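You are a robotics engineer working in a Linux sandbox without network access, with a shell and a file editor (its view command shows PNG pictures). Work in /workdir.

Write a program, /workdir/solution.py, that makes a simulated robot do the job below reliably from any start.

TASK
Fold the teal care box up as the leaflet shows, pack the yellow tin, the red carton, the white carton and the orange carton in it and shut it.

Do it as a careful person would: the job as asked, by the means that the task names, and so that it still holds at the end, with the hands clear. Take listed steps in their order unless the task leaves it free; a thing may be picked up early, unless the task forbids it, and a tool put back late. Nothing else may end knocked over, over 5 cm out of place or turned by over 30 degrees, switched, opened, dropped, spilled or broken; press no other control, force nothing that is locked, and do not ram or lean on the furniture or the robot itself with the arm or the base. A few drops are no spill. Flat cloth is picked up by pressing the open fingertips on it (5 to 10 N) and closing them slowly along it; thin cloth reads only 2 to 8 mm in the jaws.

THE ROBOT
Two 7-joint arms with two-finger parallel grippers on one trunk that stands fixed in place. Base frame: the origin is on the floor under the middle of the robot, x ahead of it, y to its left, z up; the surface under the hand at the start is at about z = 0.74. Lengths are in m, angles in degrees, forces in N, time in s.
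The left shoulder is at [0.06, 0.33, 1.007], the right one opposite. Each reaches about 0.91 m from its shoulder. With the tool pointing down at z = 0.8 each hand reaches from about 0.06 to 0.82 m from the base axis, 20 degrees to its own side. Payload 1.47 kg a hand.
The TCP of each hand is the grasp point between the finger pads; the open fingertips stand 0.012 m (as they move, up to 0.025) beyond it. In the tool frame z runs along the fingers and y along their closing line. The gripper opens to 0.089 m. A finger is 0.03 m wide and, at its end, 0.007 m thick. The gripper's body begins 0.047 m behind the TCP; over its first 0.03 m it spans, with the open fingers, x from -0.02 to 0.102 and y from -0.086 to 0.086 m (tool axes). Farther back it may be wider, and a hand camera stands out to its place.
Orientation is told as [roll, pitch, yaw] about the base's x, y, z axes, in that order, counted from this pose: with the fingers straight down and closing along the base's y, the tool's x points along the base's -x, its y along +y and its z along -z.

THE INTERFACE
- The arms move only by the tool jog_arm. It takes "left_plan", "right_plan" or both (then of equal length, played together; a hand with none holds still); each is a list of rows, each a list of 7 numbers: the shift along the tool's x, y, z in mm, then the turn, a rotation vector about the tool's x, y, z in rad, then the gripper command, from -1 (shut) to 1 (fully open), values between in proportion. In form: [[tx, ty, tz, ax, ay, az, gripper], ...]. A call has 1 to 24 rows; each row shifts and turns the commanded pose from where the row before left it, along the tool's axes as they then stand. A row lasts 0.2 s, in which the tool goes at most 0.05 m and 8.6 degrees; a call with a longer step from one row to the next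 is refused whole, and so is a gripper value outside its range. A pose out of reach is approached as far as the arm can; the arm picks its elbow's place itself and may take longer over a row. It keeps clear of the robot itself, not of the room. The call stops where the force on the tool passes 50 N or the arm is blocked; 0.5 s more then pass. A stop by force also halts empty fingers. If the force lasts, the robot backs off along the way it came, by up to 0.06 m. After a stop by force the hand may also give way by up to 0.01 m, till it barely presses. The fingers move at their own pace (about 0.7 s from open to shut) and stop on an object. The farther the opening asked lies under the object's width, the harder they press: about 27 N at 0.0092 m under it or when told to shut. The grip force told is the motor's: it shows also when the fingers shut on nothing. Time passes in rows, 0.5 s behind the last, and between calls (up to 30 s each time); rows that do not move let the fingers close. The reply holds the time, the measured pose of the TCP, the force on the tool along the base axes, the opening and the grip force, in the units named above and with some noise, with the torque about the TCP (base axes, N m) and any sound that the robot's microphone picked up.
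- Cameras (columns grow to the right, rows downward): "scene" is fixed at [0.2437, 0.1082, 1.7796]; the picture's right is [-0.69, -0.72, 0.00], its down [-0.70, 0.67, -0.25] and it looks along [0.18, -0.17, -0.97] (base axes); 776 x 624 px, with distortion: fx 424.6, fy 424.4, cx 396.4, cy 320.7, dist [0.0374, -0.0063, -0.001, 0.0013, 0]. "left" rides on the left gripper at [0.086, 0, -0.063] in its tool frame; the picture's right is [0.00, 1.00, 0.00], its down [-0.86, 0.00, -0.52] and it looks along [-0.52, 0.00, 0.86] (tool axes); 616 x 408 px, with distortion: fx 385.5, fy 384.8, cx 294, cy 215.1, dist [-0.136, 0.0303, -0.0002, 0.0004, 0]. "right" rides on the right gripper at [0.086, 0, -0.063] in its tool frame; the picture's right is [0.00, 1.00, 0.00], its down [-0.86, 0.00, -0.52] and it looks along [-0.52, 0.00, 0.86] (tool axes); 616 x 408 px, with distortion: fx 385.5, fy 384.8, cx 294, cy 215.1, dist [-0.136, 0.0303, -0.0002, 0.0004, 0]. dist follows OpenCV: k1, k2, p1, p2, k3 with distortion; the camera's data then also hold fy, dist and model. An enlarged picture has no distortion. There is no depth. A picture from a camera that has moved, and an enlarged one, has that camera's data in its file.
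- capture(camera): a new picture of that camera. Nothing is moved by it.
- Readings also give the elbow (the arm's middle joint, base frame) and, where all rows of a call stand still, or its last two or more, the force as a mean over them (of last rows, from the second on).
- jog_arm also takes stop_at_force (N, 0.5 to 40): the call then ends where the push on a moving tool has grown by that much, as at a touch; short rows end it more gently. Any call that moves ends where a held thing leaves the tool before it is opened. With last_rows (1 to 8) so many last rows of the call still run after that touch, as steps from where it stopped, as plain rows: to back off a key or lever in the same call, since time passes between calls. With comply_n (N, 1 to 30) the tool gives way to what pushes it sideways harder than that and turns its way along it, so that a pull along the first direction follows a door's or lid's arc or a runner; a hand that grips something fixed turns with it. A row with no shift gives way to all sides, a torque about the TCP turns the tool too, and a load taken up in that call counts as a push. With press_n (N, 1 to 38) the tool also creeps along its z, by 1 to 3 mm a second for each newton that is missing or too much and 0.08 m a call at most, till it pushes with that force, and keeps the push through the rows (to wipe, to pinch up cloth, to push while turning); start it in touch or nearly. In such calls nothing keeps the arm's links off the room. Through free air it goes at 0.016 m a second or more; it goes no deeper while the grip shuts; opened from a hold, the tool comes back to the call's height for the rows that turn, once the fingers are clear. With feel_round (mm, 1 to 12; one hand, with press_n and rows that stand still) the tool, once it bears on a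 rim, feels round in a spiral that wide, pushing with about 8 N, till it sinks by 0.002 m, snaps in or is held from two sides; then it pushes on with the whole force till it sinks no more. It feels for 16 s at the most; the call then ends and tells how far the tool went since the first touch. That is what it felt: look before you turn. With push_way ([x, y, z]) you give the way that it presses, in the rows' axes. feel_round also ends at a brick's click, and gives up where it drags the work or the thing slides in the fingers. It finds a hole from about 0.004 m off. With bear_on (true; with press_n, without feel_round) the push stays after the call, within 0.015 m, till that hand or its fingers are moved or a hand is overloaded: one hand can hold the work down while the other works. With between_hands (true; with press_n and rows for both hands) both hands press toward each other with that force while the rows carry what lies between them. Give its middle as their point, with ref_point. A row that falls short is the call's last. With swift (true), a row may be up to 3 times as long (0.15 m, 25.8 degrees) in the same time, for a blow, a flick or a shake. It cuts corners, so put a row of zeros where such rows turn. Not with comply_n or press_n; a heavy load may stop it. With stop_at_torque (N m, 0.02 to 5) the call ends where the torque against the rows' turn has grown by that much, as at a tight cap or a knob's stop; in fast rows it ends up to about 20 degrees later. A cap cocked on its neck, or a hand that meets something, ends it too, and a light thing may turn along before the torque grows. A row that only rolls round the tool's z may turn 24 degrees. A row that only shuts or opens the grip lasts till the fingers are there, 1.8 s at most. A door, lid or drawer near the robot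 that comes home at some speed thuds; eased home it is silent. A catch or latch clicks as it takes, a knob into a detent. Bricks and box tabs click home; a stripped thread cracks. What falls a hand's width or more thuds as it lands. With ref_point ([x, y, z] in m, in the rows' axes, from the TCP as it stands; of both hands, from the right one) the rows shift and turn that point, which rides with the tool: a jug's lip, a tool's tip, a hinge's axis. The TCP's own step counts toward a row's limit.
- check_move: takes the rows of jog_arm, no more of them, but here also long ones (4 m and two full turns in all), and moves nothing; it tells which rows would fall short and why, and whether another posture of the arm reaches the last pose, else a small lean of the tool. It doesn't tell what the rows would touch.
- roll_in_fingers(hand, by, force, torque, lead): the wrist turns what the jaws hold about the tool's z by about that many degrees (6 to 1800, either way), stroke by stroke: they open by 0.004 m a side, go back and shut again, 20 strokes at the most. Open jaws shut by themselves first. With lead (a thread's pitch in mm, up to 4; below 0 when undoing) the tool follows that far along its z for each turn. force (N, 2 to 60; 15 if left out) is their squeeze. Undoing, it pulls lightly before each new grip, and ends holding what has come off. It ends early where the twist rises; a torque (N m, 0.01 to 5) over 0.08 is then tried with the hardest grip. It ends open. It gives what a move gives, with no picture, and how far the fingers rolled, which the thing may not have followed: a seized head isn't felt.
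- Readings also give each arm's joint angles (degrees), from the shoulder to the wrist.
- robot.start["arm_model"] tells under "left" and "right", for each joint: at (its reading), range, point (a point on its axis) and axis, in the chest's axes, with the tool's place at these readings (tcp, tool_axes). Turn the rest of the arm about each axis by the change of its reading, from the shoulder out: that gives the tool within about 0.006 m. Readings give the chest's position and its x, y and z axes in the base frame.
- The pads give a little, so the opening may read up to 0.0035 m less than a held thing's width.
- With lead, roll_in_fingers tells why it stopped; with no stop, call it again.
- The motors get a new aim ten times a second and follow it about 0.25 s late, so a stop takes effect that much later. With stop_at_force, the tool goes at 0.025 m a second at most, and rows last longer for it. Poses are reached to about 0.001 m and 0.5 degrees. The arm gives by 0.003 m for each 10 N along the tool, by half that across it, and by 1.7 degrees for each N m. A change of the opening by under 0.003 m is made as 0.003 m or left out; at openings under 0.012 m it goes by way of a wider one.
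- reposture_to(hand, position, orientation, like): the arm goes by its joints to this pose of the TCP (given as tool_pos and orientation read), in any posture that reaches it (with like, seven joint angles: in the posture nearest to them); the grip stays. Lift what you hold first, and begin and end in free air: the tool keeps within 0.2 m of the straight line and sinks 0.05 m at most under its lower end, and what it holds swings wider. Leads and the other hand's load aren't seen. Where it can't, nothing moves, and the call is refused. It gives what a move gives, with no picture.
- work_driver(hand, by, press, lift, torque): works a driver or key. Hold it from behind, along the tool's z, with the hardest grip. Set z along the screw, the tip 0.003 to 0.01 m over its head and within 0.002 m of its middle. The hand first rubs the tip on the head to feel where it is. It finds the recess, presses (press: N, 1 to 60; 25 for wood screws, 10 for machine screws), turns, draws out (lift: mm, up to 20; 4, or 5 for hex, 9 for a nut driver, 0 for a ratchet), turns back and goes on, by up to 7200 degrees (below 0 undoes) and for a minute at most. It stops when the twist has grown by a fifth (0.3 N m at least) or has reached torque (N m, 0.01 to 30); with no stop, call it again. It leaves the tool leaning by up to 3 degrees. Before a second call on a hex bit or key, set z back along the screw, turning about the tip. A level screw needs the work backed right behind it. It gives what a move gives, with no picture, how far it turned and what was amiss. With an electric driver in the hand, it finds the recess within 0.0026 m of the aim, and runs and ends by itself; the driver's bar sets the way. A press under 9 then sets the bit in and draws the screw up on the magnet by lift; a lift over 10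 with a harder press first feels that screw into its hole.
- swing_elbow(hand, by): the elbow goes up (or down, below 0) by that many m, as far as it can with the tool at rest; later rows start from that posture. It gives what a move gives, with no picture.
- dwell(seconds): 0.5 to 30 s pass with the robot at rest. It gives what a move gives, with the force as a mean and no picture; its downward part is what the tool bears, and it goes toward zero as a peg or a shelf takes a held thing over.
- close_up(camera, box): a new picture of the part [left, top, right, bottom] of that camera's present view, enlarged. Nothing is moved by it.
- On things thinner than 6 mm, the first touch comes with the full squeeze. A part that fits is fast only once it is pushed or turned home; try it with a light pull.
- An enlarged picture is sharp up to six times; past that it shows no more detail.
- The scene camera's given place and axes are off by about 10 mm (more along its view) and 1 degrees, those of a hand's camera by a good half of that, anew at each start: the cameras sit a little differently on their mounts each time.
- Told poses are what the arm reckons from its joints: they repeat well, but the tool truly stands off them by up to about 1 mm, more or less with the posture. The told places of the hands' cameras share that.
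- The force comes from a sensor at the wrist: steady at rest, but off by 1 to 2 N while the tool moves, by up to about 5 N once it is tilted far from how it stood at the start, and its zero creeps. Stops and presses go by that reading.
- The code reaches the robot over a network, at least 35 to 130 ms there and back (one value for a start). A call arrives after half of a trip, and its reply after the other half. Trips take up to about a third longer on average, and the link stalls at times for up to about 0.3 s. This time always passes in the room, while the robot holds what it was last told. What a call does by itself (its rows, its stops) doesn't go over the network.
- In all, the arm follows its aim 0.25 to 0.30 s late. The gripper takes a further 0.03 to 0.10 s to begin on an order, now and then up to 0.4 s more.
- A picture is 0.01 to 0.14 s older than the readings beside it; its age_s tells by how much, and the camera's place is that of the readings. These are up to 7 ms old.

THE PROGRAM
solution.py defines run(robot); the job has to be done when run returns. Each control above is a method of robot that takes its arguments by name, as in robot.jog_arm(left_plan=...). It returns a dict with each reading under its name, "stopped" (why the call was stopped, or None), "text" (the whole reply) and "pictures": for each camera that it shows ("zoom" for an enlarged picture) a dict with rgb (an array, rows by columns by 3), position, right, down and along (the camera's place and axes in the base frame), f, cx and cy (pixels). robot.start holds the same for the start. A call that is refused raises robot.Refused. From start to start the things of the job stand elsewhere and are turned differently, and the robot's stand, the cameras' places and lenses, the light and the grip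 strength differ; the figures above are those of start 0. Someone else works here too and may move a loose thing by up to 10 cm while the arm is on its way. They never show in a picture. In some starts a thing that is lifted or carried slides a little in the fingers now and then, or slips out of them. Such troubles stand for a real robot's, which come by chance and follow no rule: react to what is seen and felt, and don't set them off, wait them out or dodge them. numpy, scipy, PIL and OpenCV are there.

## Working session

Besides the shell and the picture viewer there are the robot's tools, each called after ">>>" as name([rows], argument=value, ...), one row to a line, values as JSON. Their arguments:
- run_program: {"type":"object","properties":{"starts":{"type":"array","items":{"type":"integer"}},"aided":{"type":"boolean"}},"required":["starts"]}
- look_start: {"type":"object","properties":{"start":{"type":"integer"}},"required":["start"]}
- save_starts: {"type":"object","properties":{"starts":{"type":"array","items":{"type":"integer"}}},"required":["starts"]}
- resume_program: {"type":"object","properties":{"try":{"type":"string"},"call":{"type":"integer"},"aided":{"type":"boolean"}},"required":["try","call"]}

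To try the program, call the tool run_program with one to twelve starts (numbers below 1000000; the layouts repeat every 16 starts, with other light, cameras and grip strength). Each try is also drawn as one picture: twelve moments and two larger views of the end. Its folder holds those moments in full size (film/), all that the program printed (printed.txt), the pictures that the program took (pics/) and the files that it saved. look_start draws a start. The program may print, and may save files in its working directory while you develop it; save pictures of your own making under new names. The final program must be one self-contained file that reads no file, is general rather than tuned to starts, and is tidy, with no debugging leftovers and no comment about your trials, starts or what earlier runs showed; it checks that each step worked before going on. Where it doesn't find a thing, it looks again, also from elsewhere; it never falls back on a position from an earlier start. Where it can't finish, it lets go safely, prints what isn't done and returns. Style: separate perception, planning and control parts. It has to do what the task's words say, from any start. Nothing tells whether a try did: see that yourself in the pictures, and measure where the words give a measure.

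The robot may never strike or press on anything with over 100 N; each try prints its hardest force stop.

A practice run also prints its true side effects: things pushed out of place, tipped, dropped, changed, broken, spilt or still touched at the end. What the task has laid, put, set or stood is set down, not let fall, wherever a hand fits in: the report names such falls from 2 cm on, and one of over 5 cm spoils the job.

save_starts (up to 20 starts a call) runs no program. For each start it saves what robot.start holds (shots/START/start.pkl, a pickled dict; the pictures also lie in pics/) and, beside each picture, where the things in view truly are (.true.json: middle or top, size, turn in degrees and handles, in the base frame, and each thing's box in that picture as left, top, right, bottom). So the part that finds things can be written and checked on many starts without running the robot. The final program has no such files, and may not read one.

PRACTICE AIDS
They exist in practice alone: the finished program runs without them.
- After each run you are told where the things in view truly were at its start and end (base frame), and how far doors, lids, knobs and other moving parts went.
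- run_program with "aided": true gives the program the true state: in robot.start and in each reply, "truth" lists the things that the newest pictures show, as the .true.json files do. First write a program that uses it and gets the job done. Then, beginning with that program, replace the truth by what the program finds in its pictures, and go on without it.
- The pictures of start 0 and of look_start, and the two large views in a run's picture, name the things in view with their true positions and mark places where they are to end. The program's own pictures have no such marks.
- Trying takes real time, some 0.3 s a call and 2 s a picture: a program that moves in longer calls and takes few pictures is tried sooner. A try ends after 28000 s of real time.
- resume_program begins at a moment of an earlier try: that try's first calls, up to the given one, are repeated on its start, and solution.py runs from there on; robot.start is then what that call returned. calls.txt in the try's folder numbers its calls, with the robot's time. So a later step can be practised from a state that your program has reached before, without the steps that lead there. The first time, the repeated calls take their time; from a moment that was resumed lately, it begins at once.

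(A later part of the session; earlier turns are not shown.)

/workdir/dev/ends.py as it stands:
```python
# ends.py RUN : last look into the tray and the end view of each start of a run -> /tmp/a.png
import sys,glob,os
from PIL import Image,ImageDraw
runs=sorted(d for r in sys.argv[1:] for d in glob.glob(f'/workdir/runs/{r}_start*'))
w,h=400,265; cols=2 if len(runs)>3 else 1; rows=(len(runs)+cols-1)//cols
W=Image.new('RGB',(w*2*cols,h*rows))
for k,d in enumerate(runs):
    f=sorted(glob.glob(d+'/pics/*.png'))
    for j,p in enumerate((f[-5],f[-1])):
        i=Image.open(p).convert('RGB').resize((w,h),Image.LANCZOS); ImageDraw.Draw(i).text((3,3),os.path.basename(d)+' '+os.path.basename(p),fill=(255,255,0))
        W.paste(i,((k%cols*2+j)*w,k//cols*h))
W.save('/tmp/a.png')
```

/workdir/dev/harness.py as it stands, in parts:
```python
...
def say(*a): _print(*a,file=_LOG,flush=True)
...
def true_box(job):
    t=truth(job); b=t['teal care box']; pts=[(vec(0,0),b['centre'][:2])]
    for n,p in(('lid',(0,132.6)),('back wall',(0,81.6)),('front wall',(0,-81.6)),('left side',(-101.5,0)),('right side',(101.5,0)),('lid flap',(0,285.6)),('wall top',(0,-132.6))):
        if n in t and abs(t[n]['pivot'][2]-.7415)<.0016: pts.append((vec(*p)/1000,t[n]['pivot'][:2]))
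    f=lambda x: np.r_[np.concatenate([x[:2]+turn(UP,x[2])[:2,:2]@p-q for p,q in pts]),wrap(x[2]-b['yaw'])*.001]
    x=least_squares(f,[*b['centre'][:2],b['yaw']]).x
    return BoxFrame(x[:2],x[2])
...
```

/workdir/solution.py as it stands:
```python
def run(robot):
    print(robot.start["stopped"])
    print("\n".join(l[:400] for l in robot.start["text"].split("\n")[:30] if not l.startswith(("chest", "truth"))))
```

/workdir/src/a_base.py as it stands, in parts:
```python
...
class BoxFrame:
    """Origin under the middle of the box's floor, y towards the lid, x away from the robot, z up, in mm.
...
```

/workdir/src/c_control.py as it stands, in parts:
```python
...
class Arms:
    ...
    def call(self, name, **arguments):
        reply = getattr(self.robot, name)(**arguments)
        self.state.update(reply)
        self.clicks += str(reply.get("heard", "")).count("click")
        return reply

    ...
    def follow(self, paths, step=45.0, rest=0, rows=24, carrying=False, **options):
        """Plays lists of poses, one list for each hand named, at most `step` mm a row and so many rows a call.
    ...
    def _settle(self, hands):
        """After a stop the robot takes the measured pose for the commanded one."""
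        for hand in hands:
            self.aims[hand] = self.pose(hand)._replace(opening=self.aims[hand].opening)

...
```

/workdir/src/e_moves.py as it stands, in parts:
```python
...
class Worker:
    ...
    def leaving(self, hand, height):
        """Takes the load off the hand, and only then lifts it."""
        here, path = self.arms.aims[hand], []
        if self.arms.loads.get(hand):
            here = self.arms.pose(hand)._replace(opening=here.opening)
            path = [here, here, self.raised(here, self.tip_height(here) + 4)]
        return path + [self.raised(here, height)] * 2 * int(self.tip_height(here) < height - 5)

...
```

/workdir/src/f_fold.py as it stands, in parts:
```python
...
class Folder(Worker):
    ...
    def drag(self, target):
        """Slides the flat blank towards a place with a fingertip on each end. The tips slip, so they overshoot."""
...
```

```bash
cd /workdir; cat > dev/x22.py <<'E'
def experiment(job):
    a=job.arms; a.state.update(a.robot.r.start)
    a.call('jog_arm',left_plan=[[0,0,-15,0,0,0,-1]]*3,right_plan=[[0,0,-15,0,0,0,-1]]*3)
    a._settle(HANDS); a.loads={}
    A=BoxFrame((0.518,-0.11),2); B=BoxFrame((0.54,-0.05),-9)
    for k in range(14):
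        a.call('capture',camera='scene'); job.box=true_box(job)
        say('--',k,job.box.origin*1000,round(job.box.yaw,1),a.state['left_joint angles'])
        try: job.drag(A if k%2 else B)
        except Trouble as t: say('TROUBLE',t); a.follow({h:job.leaving(h,60) for h in HANDS})
E
python3 dev/build.py x22.py 078 s1 078 56
```

```text
/workdir/runs/078_start60/ck_s1.pkl call 56
```

>>> resume_program(try="077_start60", call=56, aided=true)

```text
start 60: the program ran to its end; ended at 266 s after 151 calls; force stops 0; side effects: none; picture: runs/081_start60/film.png
truly, at the start (base frame, m): teal care box middle [0.569, 0.041, 0.741], turned -29.0 degrees; yellow tin middle [0.511, 0.398, 0.75], turned 50.0 degrees; teal care box inside top [0.57, 0.043, 0.743], turned -29.0 degrees; red carton middle [0.632, 0.512, 0.75], turned -71.0 degrees; white carton middle [0.653, -0.297, 0.749], turned 175.0 degrees; orange carton middle [0.51, -0.344, 0.75], turned 59.0 degrees; teal care box left back ear middle [0.511, 0.197, 0.741], turned to 0.0 degrees (shut 90.0, open 0.0); teal care box left lid wing middle [0.571, 0.284, 0.741], turned to 0.0 degrees (shut 90.0, open 0.0); teal care box inner wall middle [0.489, -0.102, 0.741], turned to -0.0 degrees (shut 90.0, open 0.0); teal care box wall top middle [0.503, -0.077, 0.741], turned to -0.0 degrees (shut 90.0, open 0.0); teal care box front wall middle [0.517, -0.052, 0.741], turned to -0.0 degrees (shut 90.0, open 0.0); teal care box left front ear middle [0.406, 0.01, 0.741], turned to -0.0 degrees (shut 90.0, open 0.0); teal care box left side middle [0.458, 0.104, 0.741], turned to 0.0 degrees (shut 90.0, open 0.0); teal care box right front ear middle [0.628, -0.114, 0.741], turned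 to -0.0 degrees (shut 90.0, open 0.0); teal care box back wall middle [0.622, 0.135, 0.741], turned to -0.0 degrees (shut 90.0, open 0.0); teal care box lid middle [0.671, 0.224, 0.741], turned to 0.0 degrees (shut 90.0, open 0.0)
truly, at the end (base frame, m): teal care box middle [0.518, -0.108, 0.741], turned 2.0 degrees; yellow tin middle [0.511, 0.398, 0.75], turned 50.0 degrees; teal care box inside top [0.518, -0.106, 0.743], turned 2.0 degrees; red carton middle [0.632, 0.512, 0.75], turned -71.0 degrees; white carton middle [0.649, -0.399, 0.749], turned 175.0 degrees; orange carton middle [0.51, -0.4, 0.75], turned 59.0 degrees; teal care box lid flap middle [0.509, 0.199, 0.742], turned to 0.0 degrees (shut 90.0, open 0.0); teal care box inner wall middle [0.523, -0.272, 0.742], turned to 0.0 degrees (shut 90.0, open 0.0); teal care box wall top middle [0.522, -0.244, 0.742], turned to -0.0 degrees (shut 90.0, open 0.0); teal care box front wall middle [0.521, -0.215, 0.742], turned to 0.0 degrees (shut 90.0, open 0.0); teal care box lid middle [0.512, 0.101, 0.741], turned to -0.0 degrees (shut 90.0, open 0.0); teal care box left lid wing middle [0.395, 0.101, 0.742], turned to 0.4 degrees (shut 90.0, open 0.0); teal care box left front ear middle [0.394, -0.219, 0.742], turned to 0.1 degrees (shut 90.0, open 0.0); teal care box right front ear middle [0.648, -0.211, 0.742], turned to 0.1 degrees (shut 90.0, open 0.0); teal care box right lid wing middle [0.628, 0.108, 0.742], turned to 0.1 degrees (shut 90.0, open 0.0); teal care box back wall middle [0.515, -0.001, 0.742], turned to 0.0 degrees (shut 90.0, open 0.0)
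truly, parts that move: teal care box left back ear turns from 90 (shut) to 0 (open) degrees: 0 at the start, 0 to 0.1 on the way, 0.1 at the end; teal care box left lid wing turns from 90 (shut) to 0 (open) degrees: 0 at the start, 0 to 0.4 on the way, 0.4 at the end; teal care box inner wall turns from 90 (shut) to 0 (open) degrees: -0 at the start, -0 to 0.2 on the way, 0 at the end; teal care box wall top turns from 90 (shut) to 0 (open) degrees: -0 at the start, -0.2 to -0 on the way, -0 at the end; teal care box front wall turns from 90 (shut) to 0 (open) degrees: -0 at the start, -0 to -0 on the way, 0 at the end; teal care box left front ear turns from 90 (shut) to 0 (open) degrees: -0 at the start, -0 to 0.1 on the way, 0.1 at the end; teal care box left side turns from 90 (shut) to 0 (open) degrees: 0 at the start, 0 to 0.1 on the way, 0.1 at the end; teal care box right front ear turns from 90 (shut) to 0 (open) degrees: -0 at the start, -0 to 0.1 on the way, 0.1 at the end
```

```bash
cd /workdir; f=$(ls -d runs/* | sort | tail -1); grep -c drag $f/log.txt; grep -B1 "^--\|!\|TROUBLE\|Error" $f/log.txt | grep -v '^--$' | cut -c1-170 | grep -v "60\.[0-9]\] F" | head -50
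```

```text
136
57 84s  |L [-164.4 105.1 37.8] F[0.3 -0.3 0.2] w0 |F [107.0 -302.4 40.2] F[-0.2 -0.5 0.1] w0 | d[14 -123] 26
-- 0 [521.  -73.3 740. ] -3.4 [22.3, 9.2, -10.2, 136.9, 20.5, 34.7, -4.7]
65 94s drag |L [53.4 331.3 59.1] F[0.2 -0.1 0.0] w0 |F [0.6 -134.8 59.6] F[-0.5 -0.2 0.2] w0 |
-- 1 [541.1 -49.2 740. ] -9.2 [15.7, 24.8, -12.3, 109.6, 19.8, 48.8, -18.3]
-- 2 [ 519.2 -106.4  740. ] 1.7 [26.2, 9.7, -11.5, 132.1, 18.4, 37.0, 3.2]
87 121s drag |L [88.2 360.3 59.0] F[-0.3 0.1 0.3] w0 |F [-10.3 -98.4 61.1] F[-0.2 -0.3 0.4] w0 |
-- 3 [541.5 -49.8 740. ] -9.4 [15.6, 25.2, -12.6, 109.0, 20.3, 49.0, -19.9]
-- 4 [ 519.4 -107.4  740. ] 1.9 [26.6, 9.6, -11.9, 132.5, 18.9, 36.5, 2.7]
109 147s drag |L [89.7 359.7 59.7] F[0.3 -0.1 -0.2] w0 |F [-11.7 -96.8 61.3] F[-0.3 -0.1 0.2] w0 |
-- 5 [541.3 -49.8 740. ] -9.4 [16.3, 25.4, -13.3, 108.7, 20.5, 49.4, -19.8]
120 160s drag |L [-82.0 226.4 59.1] F[-0.7 0.1 -0.3] w0 |F [21.3 -235.0 61.4] F[-0.5 -0.2 0.1] w0 |
-- 6 [ 518.2 -107.6  740. ] 1.7 [27.2, 9.7, -12.5, 132.4, 19.2, 36.9, 2.7]
131 173s drag |L [89.1 360.8 59.3] F[0.0 0.4 -0.1] w0 |F [-10.0 -94.4 61.9] F[-0.2 -0.3 0.3] w0 |
-- 7 [540.9 -49.6 740. ] -9.3 [16.8, 25.3, -13.7, 108.8, 20.5, 49.4, -19.8]
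142 187s drag |L [-81.4 226.4 59.1] F[-0.6 0.4 -0.1] w0 |F [20.6 -234.0 62.8] F[-0.2 -0.3 0.3] w0 |
-- 8 [ 518.9 -107.4  740. ] 1.6 [29.8, 9.8, -15.1, 132.3, 19.7, 37.0, 2.4]
-- 9 [541.1 -50.1 740. ] -9.2 [17.8, 25.2, -14.9, 108.9, 21.0, 49.7, -19.8]
164 213s drag |L [-81.5 227.5 59.7] F[-0.5 0.2 0.0] w0 |F [18.8 -233.8 62.6] F[-0.4 -0.2 -0.1] w0 |
-- 10 [ 518.8 -108.4  740. ] 1.8 [31.4, 9.5, -16.5, 132.8, 19.6, 36.4, 2.6]
-- 11 [541.  -49.1 740. ] -9.1 [19.2, 25.2, -16.3, 109.0, 21.1, 49.6, -19.9]
186 240s drag |L [-81.9 226.5 59.5] F[-0.4 0.0 0.0] w0 |F [18.4 -235.1 63.3] F[-0.3 -0.4 -0.1] w0 | d[-13 -62] 11
-- 12 [ 518.2 -108.4  740. ] 1.7 [30.4, 9.3, -15.6, 132.9, 19.3, 36.5, 2.8]
197 253s drag |L [88.3 363.0 61.9] F[-0.5 0.0 0.1] w0 |F [-11.5 -93.0 63.2] F[0.1 -0.2 0.3] w0 |
-- 13 [540.  -49.9 740. ] -9.1 [19.1, 24.8, -16.1, 109.6, 20.9, 49.0, -19.6]
```

```bash
cd /workdir; python3 dev/build.py final; cmp solution.py runs/077_start60/solution.py && echo same
```

```text
same
```

>>> run_program(starts=[48,49,50,51,52,54,55,56,57,58])

```text
start 48: the program ran to its end; ended at 549 s after 338 calls; force stops 0; side effects: none; picture: runs/082_start48/film.png
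truly, at the start (base frame, m): teal care box middle [0.568, 0.122, 0.741], turned 160.0 degrees; yellow tin middle [0.351, 0.174, 0.75], turned -166.0 degrees; teal care box inside top [0.567, 0.12, 0.743], turned 160.0 degrees; red carton middle [0.415, 0.313, 0.75], turned -92.0 degrees; white carton middle [0.584, -0.296, 0.749], turned 168.0 degrees; orange carton middle [0.397, -0.336, 0.75], turned -147.0 degrees; teal care box lid flap middle [0.466, -0.168, 0.741], turned to 0.0 degrees (shut 90.0, open 0.0); teal care box lid middle [0.498, -0.076, 0.741], turned to 0.0 degrees (shut 90.0, open 0.0); teal care box right lid wing middle [0.387, -0.04, 0.741], turned to 0.0 degrees (shut 90.0, open 0.0); teal care box right side middle [0.448, 0.164, 0.741], turned to 0.0 degrees (shut 90.0, open 0.0); teal care box right front ear middle [0.484, 0.265, 0.741], turned to -0.0 degrees (shut 90.0, open 0.0); teal care box left lid wing middle [0.607, -0.118, 0.741], turned to 0.0 degrees (shut 90.0, open 0.0); teal care box right back ear middle [0.413, 0.063, 0.741], turned to 0.0 degrees (shut 90.0, open 0.0); teal care box back wall middle [0.532, 0.02, 0.741], turned to -0.0 degrees (shut 90.0, open 0.0); teal care box front wall middle [0.604, 0.223, 0.741], turned to -0.0 degrees (shut 90.0, open 0.0); teal care box wall top middle [0.613, 0.25, 0.741], turned to -0.0 degrees (shut 90.0, open 0.0)
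truly, at the end (base frame, m): teal care box middle [0.418, 0.08, 0.741], turned 180.0 degrees; teal care box inside top [0.418, 0.078, 0.743], turned 180.0 degrees; teal care box wall top middle [0.419, 0.158, 0.793], turned to 87.2 degrees (shut 90.0, open 0.0); teal care box front wall middle [0.419, 0.162, 0.767], turned to 89.4 degrees (shut 90.0, open 0.0); teal care box inner wall middle [0.419, 0.154, 0.768], turned to 92.0 degrees (shut 90.0, open 0.0); teal care box lid flap middle [0.419, 0.15, 0.767], turned to 85.7 degrees (shut 90.0, open 0.0); teal care box lid middle [0.418, 0.073, 0.79], turned to 94.1 degrees (shut 90.0, open 0.0); teal care box back wall middle [0.418, -0.003, 0.767], turned to 87.6 degrees (shut 90.0, open 0.0); teal care box left lid wing middle [0.515, 0.075, 0.77], turned to 90.6 degrees (shut 90.0, open 0.0); teal care box right lid wing middle [0.321, 0.076, 0.77], turned to 89.5 degrees (shut 90.0, open 0.0); teal care box left side middle [0.52, 0.079, 0.767], turned to 89.5 degrees (shut 90.0, open 0.0); teal care box right side middle [0.317, 0.081, 0.767], turned to 89.5 degrees (shut 90.0, open 0.0)
truly, parts that move: teal care box lid flap turns from 90 (shut) to 0 (open) degrees: 0 at the start, -0.1 to 103.1 on the way, 85.7 at the end; teal care box lid turns from 90 (shut) to 0 (open) degrees: 0 at the start, -0.7 to 94.1 on the way, 94.1 at the end; teal care box right lid wing turns from 90 (shut) to 0 (open) degrees: 0 at the start, 0 to 172 on the way, 89.5 at the end; teal care box right side turns from 90 (shut) to 0 (open) degrees: 0 at the start, 0 to 161.6 on the way, 89.5 at the end; teal care box right front ear turns from 90 (shut) to 0 (open) degrees: -0 at the start, -78.9 to 147.4 on the way, 89.6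 at the end; teal care box left lid wing turns from 90 (shut) to 0 (open) degrees: 0 at the start, 0 to 172 on the way, 90.6 at the end; teal care box right back ear turns from 90 (shut) to 0 (open) degrees: 0 at the start, -78.9 to 172 on the way, 89.6 at the end; teal care box back wall turns from 90 (shut) to 0 (open) degrees: -0 at the start, -0 to 90.5 on the way, 87.6 at the end
The box is folded, packed and shut.

start 49: the program ran to its end; ended at 483 s after 279 calls; force stops 1, the hardest at 50 N; side effects: none; picture: runs/082_start49/film.png
truly, at the start (base frame, m): teal care box middle [0.548, -0.113, 0.741], turned -5.0 degrees; yellow tin middle [0.773, 0.156, 0.75], turned -69.0 degrees; teal care box inside top [0.549, -0.111, 0.743], turned -5.0 degrees; red carton middle [0.608, 0.465, 0.75], turned 175.0 degrees; white carton middle [0.538, -0.45, 0.749], turned -173.0 degrees; orange carton middle [0.707, -0.317, 0.75], turned 4.0 degrees; teal care box left lid wing middle [0.451, 0.109, 0.741], turned to 0.0 degrees (shut 90.0, open 0.0); teal care box inner wall middle [0.534, -0.277, 0.741], turned to -0.0 degrees (shut 90.0, open 0.0); teal care box left front ear middle [0.413, -0.209, 0.741], turned to -0.0 degrees (shut 90.0, open 0.0); teal care box wall top middle [0.537, -0.248, 0.741], turned to -0.0 degrees (shut 90.0, open 0.0); teal care box front wall middle [0.539, -0.22, 0.741], turned to -0.0 degrees (shut 90.0, open 0.0); teal care box left back ear middle [0.431, 0.005, 0.741], turned to 0.0 degrees (shut 90.0, open 0.0); teal care box lid middle [0.566, 0.096, 0.741], turned to 0.0 degrees (shut 90.0, open 0.0); teal care box back wall middle [0.558, -0.006, 0.741], turned to -0.0 degrees (shut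 90.0, open 0.0); teal care box lid flap middle [0.575, 0.193, 0.741], turned to 0.0 degrees (shut 90.0, open 0.0); teal care box left side middle [0.422, -0.102, 0.741], turned to 0.0 degrees (shut 90.0, open 0.0)
truly, at the end (base frame, m): teal care box wall top middle [0.527, -0.176, 0.793], turned to 86.0 degrees (shut 90.0, open 0.0); teal care box front wall middle [0.527, -0.18, 0.767], turned to 89.4 degrees (shut 90.0, open 0.0); teal care box inner wall middle [0.526, -0.173, 0.768], turned to 93.2 degrees (shut 90.0, open 0.0); teal care box lid flap middle [0.526, -0.168, 0.767], turned to 85.8 degrees (shut 90.0, open 0.0); teal care box lid middle [0.526, -0.091, 0.79], turned to 93.9 degrees (shut 90.0, open 0.0); teal care box back wall middle [0.525, -0.015, 0.767], turned to 87.6 degrees (shut 90.0, open 0.0); teal care box right lid wing middle [0.623, -0.093, 0.771], turned to 90.9 degrees (shut 90.0, open 0.0); teal care box right side middle [0.628, -0.097, 0.767], turned to 89.5 degrees (shut 90.0, open 0.0); teal care box left lid wing middle [0.429, -0.094, 0.771], turned to 90.3 degrees (shut 90.0, open 0.0); teal care box left side middle [0.424, -0.099, 0.767], turned to 89.5 degrees (shut 90.0, open 0.0)
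truly, parts that move: teal care box left lid wing turns from 90 (shut) to 0 (open) degrees: 0 at the start, 0 to 172 on the way, 90.3 at the end; teal care box inner wall turns from 90 (shut) to 0 (open) degrees: -0 at the start, -0 to 110.7 on the way, 93.2 at the end; teal care box left front ear turns from 90 (shut) to 0 (open) degrees: -0 at the start, -77.5 to 151.6 on the way, 89.6 at the end; teal care box wall top turns from 90 (shut) to 0 (open) degrees: -0 at the start, -0.2 to 115 on the way, 86 at the end; teal care box front wall turns from 90 (shut) to 0 (open) degrees: -0 at the start, -0.1 to 90.6 on the way, 89.4 at the end; teal care box left back ear turns from 90 (shut) to 0 (open) degrees: 0 at the start, -77.5 to 172 on the way, 89.5 at the end; teal care box lid turns from 90 (shut) to 0 (open) degrees: 0 at the start, -0.8 to 93.9 on the way, 93.9 at the end; teal care box back wall turns from 90 (shut) to 0 (open) degrees: -0 at the start, -0.1 to 90.5 on the way, 87.6 at the end
The box is folded, packed and shut.

start 50: the program ran to its end; ended at 523 s after 310 calls; force stops 0; side effects: none; picture: runs/082_start50/film.png
truly, at the start (base frame, m): teal care box middle [0.523, 0.029, 0.741], turned 156.0 degrees; yellow tin middle [0.381, 0.362, 0.75], turned -128.0 degrees; teal care box inside top [0.522, 0.027, 0.743], turned 156.0 degrees; red carton middle [0.524, 0.33, 0.75], turned -150.0 degrees; white carton middle [0.427, -0.373, 0.749], turned 114.0 degrees; orange carton middle [0.708, -0.258, 0.75], turned 23.0 degrees; teal care box lid middle [0.438, -0.163, 0.741], turned to 0.0 degrees (shut 90.0, open 0.0); teal care box back wall middle [0.48, -0.069, 0.741], turned to -0.0 degrees (shut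 90.0, open 0.0); teal care box right lid wing middle [0.33, -0.118, 0.741], turned to 0.0 degrees (shut 90.0, open 0.0); teal care box right back ear middle [0.364, -0.018, 0.741], turned to 0.0 degrees (shut 90.0, open 0.0); teal care box left lid wing middle [0.544, -0.213, 0.741], turned to 0.0 degrees (shut 90.0, open 0.0); teal care box lid flap middle [0.399, -0.252, 0.741], turned to 0.0 degrees (shut 90.0, open 0.0); teal care box left back ear middle [0.596, -0.12, 0.741], turned to 0.0 degrees (shut 90.0, open 0.0); teal care box right front ear middle [0.451, 0.178, 0.741], turned to -0.0 degrees (shut 90.0, open 0.0); teal care box right side middle [0.407, 0.08, 0.741], turned to 0.0 degrees (shut 90.0, open 0.0); teal care box left side middle [0.639, -0.023, 0.741], turned to 0.0 degrees (shut 90.0, open 0.0)
truly, at the end (base frame, m): teal care box middle [0.421, 0.078, 0.741], turned 180.0 degrees; teal care box wall top middle [0.422, 0.156, 0.792], turned to 92.0 degrees (shut 90.0, open 0.0); teal care box front wall middle [0.422, 0.16, 0.767], turned to 89.5 degrees (shut 90.0, open 0.0); teal care box inner wall middle [0.422, 0.153, 0.767], turned to 88.5 degrees (shut 90.0, open 0.0); teal care box lid flap middle [0.422, 0.149, 0.769], turned to 85.1 degrees (shut 90.0, open 0.0); teal care box lid middle [0.421, 0.071, 0.791], turned to 93.2 degrees (shut 90.0, open 0.0); teal care box back wall middle [0.421, -0.005, 0.767], turned to 87.6 degrees (shut 90.0, open 0.0); teal care box right lid wing middle [0.324, 0.075, 0.772], turned to 90.0 degrees (shut 90.0, open 0.0); teal care box left lid wing middle [0.518, 0.073, 0.772], turned to 91.8 degrees (shut 90.0, open 0.0); teal care box right side middle [0.32, 0.079, 0.767], turned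 to 89.9 degrees (shut 90.0, open 0.0); teal care box left side middle [0.523, 0.077, 0.767], turned to 89.8 degrees (shut 90.0, open 0.0)
truly, parts that move: teal care box lid turns from 90 (shut) to 0 (open) degrees: 0 at the start, -0.7 to 93.2 on the way, 93.2 at the end; teal care box back wall turns from 90 (shut) to 0 (open) degrees: -0 at the start, -0.1 to 90.5 on the way, 87.6 at the end; teal care box right lid wing turns from 90 (shut) to 0 (open) degrees: 0 at the start, 0 to 172 on the way, 90 at the end; teal care box right back ear turns from 90 (shut) to 0 (open) degrees: 0 at the start, -78.9 to 172.1 on the way, 89.5 at the end; teal care box left lid wing turns from 90 (shut) to 0 (open) degrees: 0 at the start, 0 to 172 on the way, 91.8 at the end; teal care box lid flap turns from 90 (shut) to 0 (open) degrees: 0 at the start, -0.1 to 101.9 on the way, 85.1 at the end; teal care box left back ear turns from 90 (shut) to 0 (open) degrees: 0 at the start, -77.3 to 172 on the way, 89.5 at the end; teal care box right front ear turns from 90 (shut) to 0 (open) degrees: -0 at the start, -78.9 to 147.1 on the way, 89.6 at the end
The box is folded, packed and shut.

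start 51: the program ran to its end; ended at 538 s after 297 calls; force stops 0; side effects: none; picture: runs/082_start51/film.png
truly, at the start (base frame, m): teal care box middle [0.612, -0.19, 0.741], turned 3.0 degrees; yellow tin middle [0.72, 0.224, 0.75], turned 55.0 degrees; teal care box inside top [0.612, -0.188, 0.743], turned 3.0 degrees; red carton middle [0.524, 0.265, 0.75], turned 102.0 degrees; white carton middle [0.505, -0.397, 0.749], turned 117.0 degrees; orange carton middle [0.712, -0.453, 0.75], turned 111.0 degrees; teal care box left lid wing middle [0.485, 0.017, 0.741], turned to 0.0 degrees (shut 90.0, open 0.0); teal care box left front ear middle [0.491, -0.303, 0.741], turned to -0.0 degrees (shut 90.0, open 0.0); teal care box lid flap middle [0.597, 0.117, 0.741], turned to 0.0 degrees (shut 90.0, open 0.0); teal care box lid middle [0.602, 0.019, 0.741], turned to 0.0 degrees (shut 90.0, open 0.0); teal care box left side middle [0.485, -0.196, 0.741], turned to 0.0 degrees (shut 90.0, open 0.0); teal care box left back ear middle [0.48, -0.089, 0.741], turned to 0.0 degrees (shut 90.0, open 0.0); teal care box wall top middle [0.619, -0.326, 0.741], turned to -0.0 degrees (shut 90.0, open 0.0); teal care box inner wall middle [0.62, -0.354, 0.741], turned to -0.0 degrees (shut 90.0, open 0.0); teal care box front wall middle [0.617, -0.297, 0.741], turned to -0.0 degrees (shut 90.0, open 0.0); teal care box back wall middle [0.607, -0.083, 0.741], turned to -0.0 degrees (shut 90.0, open 0.0)
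truly, at the end (base frame, m): teal care box middle [0.567, -0.102, 0.741], turned 0.0 degrees; teal care box inside top [0.567, -0.1, 0.743], turned 0.0 degrees; teal care box wall top middle [0.567, -0.18, 0.793], turned to 88.7 degrees (shut 90.0, open 0.0); teal care box front wall middle [0.567, -0.184, 0.767], turned to 89.4 degrees (shut 90.0, open 0.0); teal care box inner wall middle [0.567, -0.176, 0.768], turned to 90.5 degrees (shut 90.0, open 0.0); teal care box lid flap middle [0.567, -0.172, 0.767], turned to 85.6 degrees (shut 90.0, open 0.0); teal care box lid middle [0.567, -0.095, 0.79], turned to 94.2 degrees (shut 90.0, open 0.0); teal care box back wall middle [0.568, -0.019, 0.767], turned to 87.6 degrees (shut 90.0, open 0.0); teal care box left lid wing middle [0.471, -0.097, 0.77], turned to 91.1 degrees (shut 90.0, open 0.0); teal care box right lid wing middle [0.664, -0.098, 0.77], turned to 91.9 degrees (shut 90.0, open 0.0); teal care box left side middle [0.466, -0.101, 0.767], turned to 89.8 degrees (shut 90.0, open 0.0); teal care box right side middle [0.668, -0.102, 0.767], turned to 90.6 degrees (shut 90.0, open 0.0)
truly, parts that move: teal care box left lid wing turns from 90 (shut) to 0 (open) degrees: 0 at the start, 0 to 172 on the way, 91.1 at the end; teal care box left front ear turns from 90 (shut) to 0 (open) degrees: -0 at the start, -78.9 to 148.3 on the way, 89.6 at the end; teal care box lid flap turns from 90 (shut) to 0 (open) degrees: 0 at the start, -0.1 to 103.1 on the way, 85.6 at the end; teal care box lid turns from 90 (shut) to 0 (open) degrees: 0 at the start, -0.7 to 94.2 on the way, 94.2 at the end; teal care box left side turns from 90 (shut) to 0 (open) degrees: 0 at the start, 0 to 161.5 on the way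, 89.8 at the end; teal care box left back ear turns from 90 (shut) to 0 (open) degrees: 0 at the start, -78.9 to 172 on the way, 89.5 at the end; teal care box wall top turns from 90 (shut) to 0 (open) degrees: -0 at the start, -0.2 to 115.6 on the way, 88.7 at the end; teal care box inner wall turns from 90 (shut) to 0 (open) degrees: -0 at the start, -0 to 109 on the way, 90.5 at the end
The box is folded, packed and shut.

start 52: the program ran to its end; ended at 551 s after 316 calls; force stops 0; side effects: none; picture: runs/082_start52/film.png
truly, at the start (base frame, m): teal care box middle [0.537, 0.105, 0.741], turned 15.0 degrees; yellow tin middle [0.447, 0.487, 0.75], turned -149.0 degrees; teal care box inside top [0.537, 0.106, 0.743], turned 15.0 degrees; red carton middle [0.567, 0.496, 0.75], turned -151.0 degrees; white carton middle [0.677, -0.329, 0.749], turned -83.0 degrees; orange carton middle [0.546, -0.284, 0.75], turned 22.0 degrees; teal care box lid flap middle [0.457, 0.401, 0.741], turned to 0.0 degrees (shut 90.0, open 0.0); teal care box right lid wing middle [0.595, 0.34, 0.741], turned to 0.0 degrees (shut 90.0, open 0.0); teal care box lid middle [0.483, 0.307, 0.741], turned to 0.0 degrees (shut 90.0, open 0.0); teal care box left lid wing middle [0.369, 0.279, 0.741], turned to 0.0 degrees (shut 90.0, open 0.0); teal care box back wall middle [0.509, 0.208, 0.741], turned to -0.0 degrees (shut 90.0, open 0.0); teal care box right back ear middle [0.632, 0.241, 0.741], turned to 0.0 degrees (shut 90.0, open 0.0); teal care box left front ear middle [0.443, -0.032, 0.741], turned to -0.0 degrees (shut 90.0, open 0.0); teal care box left back ear middle [0.387, 0.175, 0.741], turned to 0.0 degrees (shut 90.0, open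 0.0); teal care box left side middle [0.415, 0.071, 0.741], turned to 0.0 degrees (shut 90.0, open 0.0); teal care box wall top middle [0.573, -0.027, 0.741], turned to -0.0 degrees (shut 90.0, open 0.0)
truly, at the end (base frame, m): teal care box middle [0.47, -0.096, 0.741], turned 0.0 degrees; teal care box wall top middle [0.47, -0.174, 0.793], turned to 89.2 degrees (shut 90.0, open 0.0); teal care box front wall middle [0.47, -0.178, 0.767], turned to 89.5 degrees (shut 90.0, open 0.0); teal care box inner wall middle [0.47, -0.171, 0.768], turned to 91.3 degrees (shut 90.0, open 0.0); teal care box lid flap middle [0.47, -0.167, 0.77], turned to 85.3 degrees (shut 90.0, open 0.0); teal care box lid middle [0.47, -0.089, 0.792], turned to 93.1 degrees (shut 90.0, open 0.0); teal care box back wall middle [0.47, -0.013, 0.767], turned to 87.6 degrees (shut 90.0, open 0.0); teal care box right lid wing middle [0.567, -0.092, 0.772], turned to 91.4 degrees (shut 90.0, open 0.0); teal care box left lid wing middle [0.374, -0.092, 0.772], turned to 91.0 degrees (shut 90.0, open 0.0); teal care box right side middle [0.572, -0.096, 0.767], turned to 89.4 degrees (shut 90.0, open 0.0); teal care box left side middle [0.369, -0.096, 0.767], turned to 89.4 degrees (shut 90.0, open 0.0)
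truly, parts that move: teal care box lid flap turns from 90 (shut) to 0 (open) degrees: 0 at the start, 0 to 101.8 on the way, 85.3 at the end; teal care box right lid wing turns from 90 (shut) to 0 (open) degrees: 0 at the start, 0 to 172 on the way, 91.4 at the end; teal care box lid turns from 90 (shut) to 0 (open) degrees: 0 at the start, -0.7 to 93.1 on the way, 93.1 at the end; teal care box left lid wing turns from 90 (shut) to 0 (open) degrees: 0 at the start, 0 to 172 on the way, 91 at the end; teal care box back wall turns from 90 (shut) to 0 (open) degrees: -0 at the start, -0 to 90.5 on the way, 87.6 at the end; teal care box right back ear turns from 90 (shut) to 0 (open) degrees: 0 at the start, -75.8 to 172 on the way, 89.5 at the end; teal care box left front ear turns from 90 (shut) to 0 (open) degrees: -0 at the start, -78.8 to 147.2 on the way, 89.6 at the end; teal care box left back ear turns from 90 (shut) to 0 (open) degrees: 0 at the start, -78.8 to 172 on the way, 89.5 at the end
The box is folded, packed and shut.

start 54: the program ran to its end; ended at 511 s after 293 calls; force stops 0; side effects: none; picture: runs/082_start54/film.png
truly, at the start (base frame, m): teal care box middle [0.525, -0.103, 0.741], turned 43.0 degrees; yellow tin middle [0.673, 0.363, 0.75], turned -144.0 degrees; teal care box inside top [0.524, -0.102, 0.743], turned 43.0 degrees; red carton middle [0.588, 0.189, 0.75], turned 174.0 degrees; white carton middle [0.685, -0.463, 0.749], turned 23.0 degrees; orange carton middle [0.548, -0.413, 0.75], turned -178.0 degrees; teal care box right lid wing middle [0.464, 0.132, 0.741], turned to 0.0 degrees (shut 90.0, open 0.0); teal care box lid middle [0.381, 0.049, 0.741], turned to -0.0 degrees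 (shut 90.0, open 0.0); teal care box right back ear middle [0.544, 0.062, 0.741], turned to 0.0 degrees (shut 90.0, open 0.0); teal care box back wall middle [0.451, -0.025, 0.741], turned to -0.0 degrees (shut 90.0, open 0.0); teal care box lid flap middle [0.314, 0.12, 0.741], turned to 0.0 degrees (shut 90.0, open 0.0); teal care box right side middle [0.617, -0.016, 0.741], turned to -0.0 degrees (shut 90.0, open 0.0); teal care box left lid wing middle [0.294, -0.029, 0.741], turned to 0.0 degrees (shut 90.0, open 0.0); teal care box left side middle [0.433, -0.19, 0.741], turned to 0.0 degrees (shut 90.0, open 0.0); teal care box left front ear middle [0.507, -0.268, 0.741], turned to -0.0 degrees (shut 90.0, open 0.0); teal care box left back ear middle [0.359, -0.113, 0.741], turned to 0.0 degrees (shut 90.0, open 0.0)
truly, at the end (base frame, m): teal care box wall top middle [0.471, -0.174, 0.793], turned to 88.4 degrees (shut 90.0, open 0.0); teal care box front wall middle [0.471, -0.177, 0.767], turned to 89.4 degrees (shut 90.0, open 0.0); teal care box lid flap middle [0.471, -0.166, 0.77], turned to 86.6 degrees (shut 90.0, open 0.0); teal care box inner wall middle [0.471, -0.17, 0.768], turned to 90.9 degrees (shut 90.0, open 0.0); teal care box lid middle [0.471, -0.088, 0.792], turned to 93.1 degrees (shut 90.0, open 0.0); teal care box back wall middle [0.471, -0.013, 0.767], turned to 87.5 degrees (shut 90.0, open 0.0); teal care box left lid wing middle [0.374, -0.092, 0.772], turned to 90.8 degrees (shut 90.0, open 0.0); teal care box right lid wing middle [0.568, -0.091, 0.772], turned to 91.5 degrees (shut 90.0, open 0.0); teal care box left side middle [0.37, -0.096, 0.767], turned to 89.9 degrees (shut 90.0, open 0.0); teal care box right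 side middle [0.573, -0.095, 0.767], turned to 89.8 degrees (shut 90.0, open 0.0)
truly, parts that move: teal care box right lid wing turns from 90 (shut) to 0 (open) degrees: 0 at the start, 0 to 172 on the way, 91.5 at the end; teal care box lid turns from 90 (shut) to 0 (open) degrees: -0 at the start, -0.8 to 93.1 on the way, 93.1 at the end; teal care box right back ear turns from 90 (shut) to 0 (open) degrees: 0 at the start, -76 to 172 on the way, 89.5 at the end; teal care box back wall turns from 90 (shut) to 0 (open) degrees: -0 at the start, -0 to 90.5 on the way, 87.5 at the end; teal care box lid flap turns from 90 (shut) to 0 (open) degrees: 0 at the start, -0.1 to 100.6 on the way, 86.6 at the end; teal care box right side turns from 90 (shut) to 0 (open) degrees: -0 at the start, -0 to 160.8 on the way, 89.8 at the end; teal care box left lid wing turns from 90 (shut) to 0 (open) degrees: 0 at the start, 0 to 172 on the way, 90.8 at the end; teal care box left side turns from 90 (shut) to 0 (open) degrees: 0 at the start, 0 to 161.8 on the way, 89.9 at the end
The box is folded, packed and shut.

start 55: the program ran to its end; ended at 527 s after 293 calls; force stops 0; side effects: none; picture: runs/082_start55/film.png
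truly, at the start (base frame, m): teal care box middle [0.598, -0.069, 0.741], turned -17.0 degrees; yellow tin middle [0.471, 0.448, 0.75], turned -26.0 degrees; teal care box inside top [0.599, -0.068, 0.743], turned -17.0 degrees; red carton middle [0.643, 0.349, 0.75], turned 72.0 degrees; white carton middle [0.626, -0.445, 0.749], turned 98.0 degrees; orange carton middle [0.697, -0.34, 0.75], turned 78.0 degrees; teal care box left lid wing middle [0.548, 0.168, 0.741], turned to 0.0 degrees (shut 90.0, open 0.0); teal care box left back ear middle [0.508, 0.069, 0.741], turned to 0.0 degrees (shut 90.0, open 0.0); teal care box lid middle [0.659, 0.131, 0.741], turned to 0.0 degrees (shut 90.0, open 0.0); teal care box back wall middle [0.629, 0.033, 0.741], turned to -0.0 degrees (shut 90.0, open 0.0); teal care box lid flap middle [0.687, 0.224, 0.741], turned to 0.0 degrees (shut 90.0, open 0.0); teal care box left side middle [0.477, -0.033, 0.741], turned to 0.0 degrees (shut 90.0, open 0.0); teal care box right lid wing middle [0.771, 0.1, 0.741], turned to 0.0 degrees (shut 90.0, open 0.0); teal care box right back ear middle [0.751, -0.004, 0.741], turned to 0.0 degrees (shut 90.0, open 0.0); teal care box left front ear middle [0.446, -0.136, 0.741], turned to -0.0 degrees (shut 90.0, open 0.0); teal care box front wall middle [0.567, -0.172, 0.741], turned to -0.0 degrees (shut 90.0, open 0.0)
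truly, at the end (base frame, m): teal care box inside top [0.519, -0.098, 0.743], turned 0.0 degrees; teal care box wall top middle [0.519, -0.179, 0.793], turned to 86.7 degrees (shut 90.0, open 0.0); teal care box front wall middle [0.519, -0.182, 0.767], turned to 89.4 degrees (shut 90.0, open 0.0); teal care box inner wall middle [0.519, -0.175, 0.768], turned to 92.5 degrees (shut 90.0, open 0.0); teal care box lid flap middle [0.519, -0.17, 0.766], turned to 85.4 degrees (shut 90.0, open 0.0); teal care box lid middle [0.519, -0.093, 0.79], turned to 94.3 degrees (shut 90.0, open 0.0); teal care box back wall middle [0.52, -0.017, 0.767], turned to 87.7 degrees (shut 90.0, open 0.0); teal care box left lid wing middle [0.423, -0.095, 0.77], turned to 91.3 degrees (shut 90.0, open 0.0); teal care box right lid wing middle [0.616, -0.096, 0.77], turned to 92.0 degrees (shut 90.0, open 0.0); teal care box left side middle [0.418, -0.099, 0.767], turned to 89.6 degrees (shut 90.0, open 0.0); teal care box right side middle [0.621, -0.101, 0.767], turned to 89.6 degrees (shut 90.0, open 0.0)
truly, parts that move: teal care box left lid wing turns from 90 (shut) to 0 (open) degrees: 0 at the start, 0 to 172 on the way, 91.3 at the end; teal care box left back ear turns from 90 (shut) to 0 (open) degrees: 0 at the start, -78.8 to 172 on the way, 89.6 at the end; teal care box lid turns from 90 (shut) to 0 (open) degrees: 0 at the start, -0.8 to 94.3 on the way, 94.3 at the end; teal care box back wall turns from 90 (shut) to 0 (open) degrees: -0 at the start, -0 to 90.5 on the way, 87.7 at the end; teal care box lid flap turns from 90 (shut) to 0 (open) degrees: 0 at the start, 0 to 102.8 on the way, 85.4 at the end; teal care box left side turns from 90 (shut) to 0 (open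) degrees: 0 at the start, 0 to 161.5 on the way, 89.6 at the end; teal care box right lid wing turns from 90 (shut) to 0 (open) degrees: 0 at the start, 0 to 172 on the way, 92 at the end; teal care box right back ear turns from 90 (shut) to 0 (open) degrees: 0 at the start, -76.3 to 172 on the way, 89.6 at the end
The box is folded, packed and shut.

start 56: the program ran to its end; ended at 496 s after 275 calls; force stops 0; side effects: none; picture: runs/082_start56/film.png
truly, at the start (base frame, m): teal care box middle [0.653, -0.052, 0.741], turned 37.0 degrees; yellow tin middle [0.666, 0.373, 0.75], turned -1.0 degrees; teal care box inside top [0.652, -0.05, 0.743], turned 37.0 degrees; red carton middle [0.699, 0.24, 0.75], turned -119.0 degrees; white carton middle [0.593, -0.441, 0.749], turned 72.0 degrees; orange carton middle [0.7, -0.377, 0.75], turned 34.0 degrees; teal care box left lid wing middle [0.432, 0.049, 0.741], turned to 0.0 degrees (shut 90.0, open 0.0); teal care box lid middle [0.528, 0.116, 0.741], turned to 0.0 degrees (shut 90.0, open 0.0); teal care box lid flap middle [0.469, 0.194, 0.741], turned to 0.0 degrees (shut 90.0, open 0.0); teal care box back wall middle [0.588, 0.034, 0.741], turned to -0.0 degrees (shut 90.0, open 0.0); teal care box left back ear middle [0.487, -0.042, 0.741], turned to 0.0 degrees (shut 90.0, open 0.0); teal care box right lid wing middle [0.619, 0.188, 0.741], turned to 0.0 degrees (shut 90.0, open 0.0); teal care box right back ear middle [0.691, 0.11, 0.741], turned to 0.0 degrees (shut 90.0, open 0.0); teal care box left side middle [0.551, -0.128, 0.741], turned to 0.0 degrees (shut 90.0, open 0.0); teal care box right side middle [0.755, 0.024, 0.741], turned to 0.0 degrees (shut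 90.0, open 0.0); teal care box front wall middle [0.717, -0.138, 0.741], turned to -0.0 degrees (shut 90.0, open 0.0)
truly, at the end (base frame, m): teal care box middle [0.567, -0.096, 0.741], turned 0.0 degrees; teal care box wall top middle [0.567, -0.175, 0.793], turned to 85.8 degrees (shut 90.0, open 0.0); teal care box front wall middle [0.567, -0.178, 0.767], turned to 89.4 degrees (shut 90.0, open 0.0); teal care box inner wall middle [0.567, -0.171, 0.768], turned to 93.5 degrees (shut 90.0, open 0.0); teal care box lid flap middle [0.567, -0.167, 0.768], turned to 85.9 degrees (shut 90.0, open 0.0); teal care box lid middle [0.567, -0.089, 0.791], turned to 93.8 degrees (shut 90.0, open 0.0); teal care box back wall middle [0.567, -0.014, 0.767], turned to 87.6 degrees (shut 90.0, open 0.0); teal care box right lid wing middle [0.663, -0.092, 0.771], turned to 91.5 degrees (shut 90.0, open 0.0); teal care box left lid wing middle [0.47, -0.093, 0.771], turned to 90.5 degrees (shut 90.0, open 0.0); teal care box right side middle [0.669, -0.096, 0.767], turned to 89.5 degrees (shut 90.0, open 0.0); teal care box left side middle [0.465, -0.097, 0.767], turned to 89.5 degrees (shut 90.0, open 0.0)
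truly, parts that move: teal care box left lid wing turns from 90 (shut) to 0 (open) degrees: 0 at the start, 0 to 172 on the way, 90.5 at the end; teal care box lid turns from 90 (shut) to 0 (open) degrees: 0 at the start, -0.8 to 93.8 on the way, 93.8 at the end; teal care box lid flap turns from 90 (shut) to 0 (open) degrees: 0 at the start, -0.1 to 103.5 on the way, 85.9 at the end; teal care box back wall turns from 90 (shut) to 0 (open) degrees: -0 at the start, -0.3 to 90.5 on the way, 87.6 at the end; teal care box left back ear turns from 90 (shut) to 0 (open) degrees: 0 at the start, -78.8 to 172 on the way, 89.6 at the end; teal care box right lid wing turns from 90 (shut) to 0 (open) degrees: 0 at the start, 0 to 172 on the way, 91.5 at the end; teal care box right back ear turns from 90 (shut) to 0 (open) degrees: 0 at the start, -76.4 to 172 on the way, 89.6 at the end; teal care box left side turns from 90 (shut) to 0 (open) degrees: 0 at the start, 0 to 161.5 on the way, 89.5 at the end
The box is folded, packed and shut.

start 57: the program ran to its end; ended at 497 s after 291 calls; force stops 0; side effects: none; picture: runs/082_start57/film.png
truly, at the start (base frame, m): teal care box middle [0.392, -0.059, 0.741], turned 13.0 degrees; yellow tin middle [0.447, 0.395, 0.75], turned 1.0 degrees; teal care box inside top [0.391, -0.058, 0.743], turned 13.0 degrees; red carton middle [0.465, 0.306, 0.75], turned -135.0 degrees; white carton middle [0.415, -0.505, 0.749], turned 161.0 degrees; orange carton middle [0.557, -0.384, 0.75], turned -154.0 degrees; teal care box right back ear middle [0.492, 0.073, 0.741], turned to 0.0 degrees (shut 90.0, open 0.0); teal care box right lid wing middle [0.459, 0.174, 0.741], turned to 0.0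 degrees (shut 90.0, open 0.0); teal care box back wall middle [0.368, 0.045, 0.741], turned to -0.0 degrees (shut 90.0, open 0.0); teal care box lid middle [0.346, 0.145, 0.741], turned to -0.0 degrees (shut 90.0, open 0.0); teal care box right side middle [0.516, -0.032, 0.741], turned to 0.0 degrees (shut 90.0, open 0.0); teal care box inner wall middle [0.428, -0.22, 0.741], turned to -0.0 degrees (shut 90.0, open 0.0); teal care box lid flap middle [0.324, 0.24, 0.741], turned to 0.0 degrees (shut 90.0, open 0.0); teal care box wall top middle [0.421, -0.192, 0.741], turned to -0.0 degrees (shut 90.0, open 0.0); teal care box front wall middle [0.415, -0.164, 0.741], turned to -0.0 degrees (shut 90.0, open 0.0); teal care box left front ear middle [0.291, -0.192, 0.741], turned to -0.0 degrees (shut 90.0, open 0.0)
truly, at the end (base frame, m): teal care box wall top middle [0.373, -0.132, 0.792], turned to 91.7 degrees (shut 90.0, open 0.0); teal care box front wall middle [0.373, -0.135, 0.767], turned to 89.4 degrees (shut 90.0, open 0.0); teal care box inner wall middle [0.373, -0.128, 0.767], turned to 87.5 degrees (shut 90.0, open 0.0); teal care box lid flap middle [0.373, -0.124, 0.767], turned to 85.8 degrees (shut 90.0, open 0.0); teal care box lid middle [0.373, -0.046, 0.79], turned to 94.0 degrees (shut 90.0, open 0.0); teal care box back wall middle [0.373, 0.029, 0.767], turned to 87.6 degrees (shut 90.0, open 0.0); teal care box left lid wing middle [0.276, -0.049, 0.771], turned to 89.5 degrees (shut 90.0, open 0.0); teal care box right lid wing middle [0.47, -0.049, 0.771], turned to 90.5 degrees (shut 90.0, open 0.0); teal care box left side middle [0.272, -0.053, 0.767], turned to 89.8 degrees (shut 90.0, open 0.0); teal care box right side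 middle [0.475, -0.054, 0.767], turned to 89.7 degrees (shut 90.0, open 0.0); leaflet middle [0.748, -0.135, 0.873], turned -78.0 degrees
truly, parts that move: teal care box right back ear turns from 90 (shut) to 0 (open) degrees: 0 at the start, -77.6 to 172 on the way, 89.5 at the end; teal care box right lid wing turns from 90 (shut) to 0 (open) degrees: 0 at the start, 0 to 172 on the way, 90.5 at the end; teal care box back wall turns from 90 (shut) to 0 (open) degrees: -0 at the start, -0 to 90.5 on the way, 87.6 at the end; teal care box lid turns from 90 (shut) to 0 (open) degrees: -0 at the start, -0.7 to 94 on the way, 94 at the end; teal care box right side turns from 90 (shut) to 0 (open) degrees: 0 at the start, 0 to 161.1 on the way, 89.7 at the end; teal care box inner wall turns from 90 (shut) to 0 (open) degrees: -0 at the start, -0 to 109.5 on the way, 87.5 at the end; teal care box lid flap turns from 90 (shut) to 0 (open) degrees: 0 at the start, -0.1 to 101.1 on the way, 85.8 at the end; teal care box wall top turns from 90 (shut) to 0 (open) degrees: -0 at the start, -0.2 to 112.1 on the way, 91.7 at the end
The box is folded, packed and shut.

start 58: the program ran to its end; ended at 525 s after 288 calls; force stops 0; side effects: none; picture: runs/082_start58/film.png
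truly, at the start (base frame, m): teal care box middle [0.603, -0.061, 0.741], turned 171.0 degrees; yellow tin middle [0.556, 0.444, 0.75], turned 11.0 degrees; teal care box inside top [0.603, -0.063, 0.743], turned 171.0 degrees; red carton middle [0.474, 0.245, 0.75], turned 72.0 degrees; white carton middle [0.506, -0.471, 0.749], turned 25.0 degrees; orange carton middle [0.806, -0.457, 0.75], turned 152.0 degrees; teal care box right lid wing middle [0.453, -0.251, 0.741], turned to 0.0 degrees (shut 90.0, open 0.0); teal care box right back ear middle [0.46, -0.145, 0.741], turned to 0.0 degrees (shut 90.0, open 0.0); teal care box right front ear middle [0.496, 0.066, 0.741], turned to -0.0 degrees (shut 90.0, open 0.0); teal care box lid middle [0.569, -0.267, 0.741], turned to 0.0 degrees (shut 90.0, open 0.0); teal care box back wall middle [0.586, -0.167, 0.741], turned to -0.0 degrees (shut 90.0, open 0.0); teal care box right side middle [0.478, -0.04, 0.741], turned to 0.0 degrees (shut 90.0, open 0.0); teal care box inner wall middle [0.63, 0.101, 0.741], turned to -0.0 degrees (shut 90.0, open 0.0); teal care box lid flap middle [0.553, -0.364, 0.741], turned to 0.0 degrees (shut 90.0, open 0.0); teal care box wall top middle [0.626, 0.073, 0.741], turned to -0.0 degrees (shut 90.0, open 0.0); teal care box front wall middle [0.621, 0.045, 0.741], turned to -0.0 degrees (shut 90.0, open 0.0)
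truly, at the end (base frame, m): teal care box middle [0.52, 0.098, 0.741], turned 180.0 degrees; teal care box wall top middle [0.52, 0.177, 0.792], turned to 90.8 degrees (shut 90.0, open 0.0); teal care box front wall middle [0.52, 0.18, 0.767], turned to 89.5 degrees (shut 90.0, open 0.0); teal care box inner wall middle [0.52, 0.173, 0.767], turned to 89.7 degrees (shut 90.0, open 0.0); teal care box lid flap middle [0.52, 0.169, 0.769], turned to 85.2 degrees (shut 90.0, open 0.0); teal care box lid middle [0.52, 0.091, 0.791], turned to 93.2 degrees (shut 90.0, open 0.0); teal care box back wall middle [0.519, 0.015, 0.767], turned to 87.6 degrees (shut 90.0, open 0.0); teal care box left lid wing middle [0.616, 0.094, 0.772], turned to 91.6 degrees (shut 90.0, open 0.0); teal care box right lid wing middle [0.423, 0.094, 0.772], turned to 91.0 degrees (shut 90.0, open 0.0); teal care box left side middle [0.621, 0.098, 0.767], turned to 89.6 degrees (shut 90.0, open 0.0); teal care box right side middle [0.418, 0.099, 0.767], turned to 89.9 degrees (shut 90.0, open 0.0)
truly, parts that move: teal care box right lid wing turns from 90 (shut) to 0 (open) degrees: 0 at the start, 0 to 172 on the way, 91 at the end; teal care box right back ear turns from 90 (shut) to 0 (open) degrees: 0 at the start, -78.9 to 172 on the way, 89.5 at the end; teal care box right front ear turns from 90 (shut) to 0 (open) degrees: -0 at the start, -78.8 to 146.5 on the way, 89.6 at the end; teal care box lid turns from 90 (shut) to 0 (open) degrees: 0 at the start, -0.9 to 93.2 on the way, 93.2 at the end; teal care box back wall turns from 90 (shut) to 0 (open) degrees: -0 at the start, -0.1 to 90.5 on the way, 87.6 at the end; teal care box right side turns from 90 (shut) to 0 (open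) degrees: 0 at the start, 0 to 161.7 on the way, 89.9 at the end; teal care box inner wall turns from 90 (shut) to 0 (open) degrees: -0 at the start, -0.1 to 109.7 on the way, 89.7 at the end; teal care box lid flap turns from 90 (shut) to 0 (open) degrees: 0 at the start, 0 to 103.6 on the way, 85.2 at the end
The box is folded, packed and shut.
```

```bash
cd /workdir; python3 dev/ends.py 082
```

```text
(no output)
```

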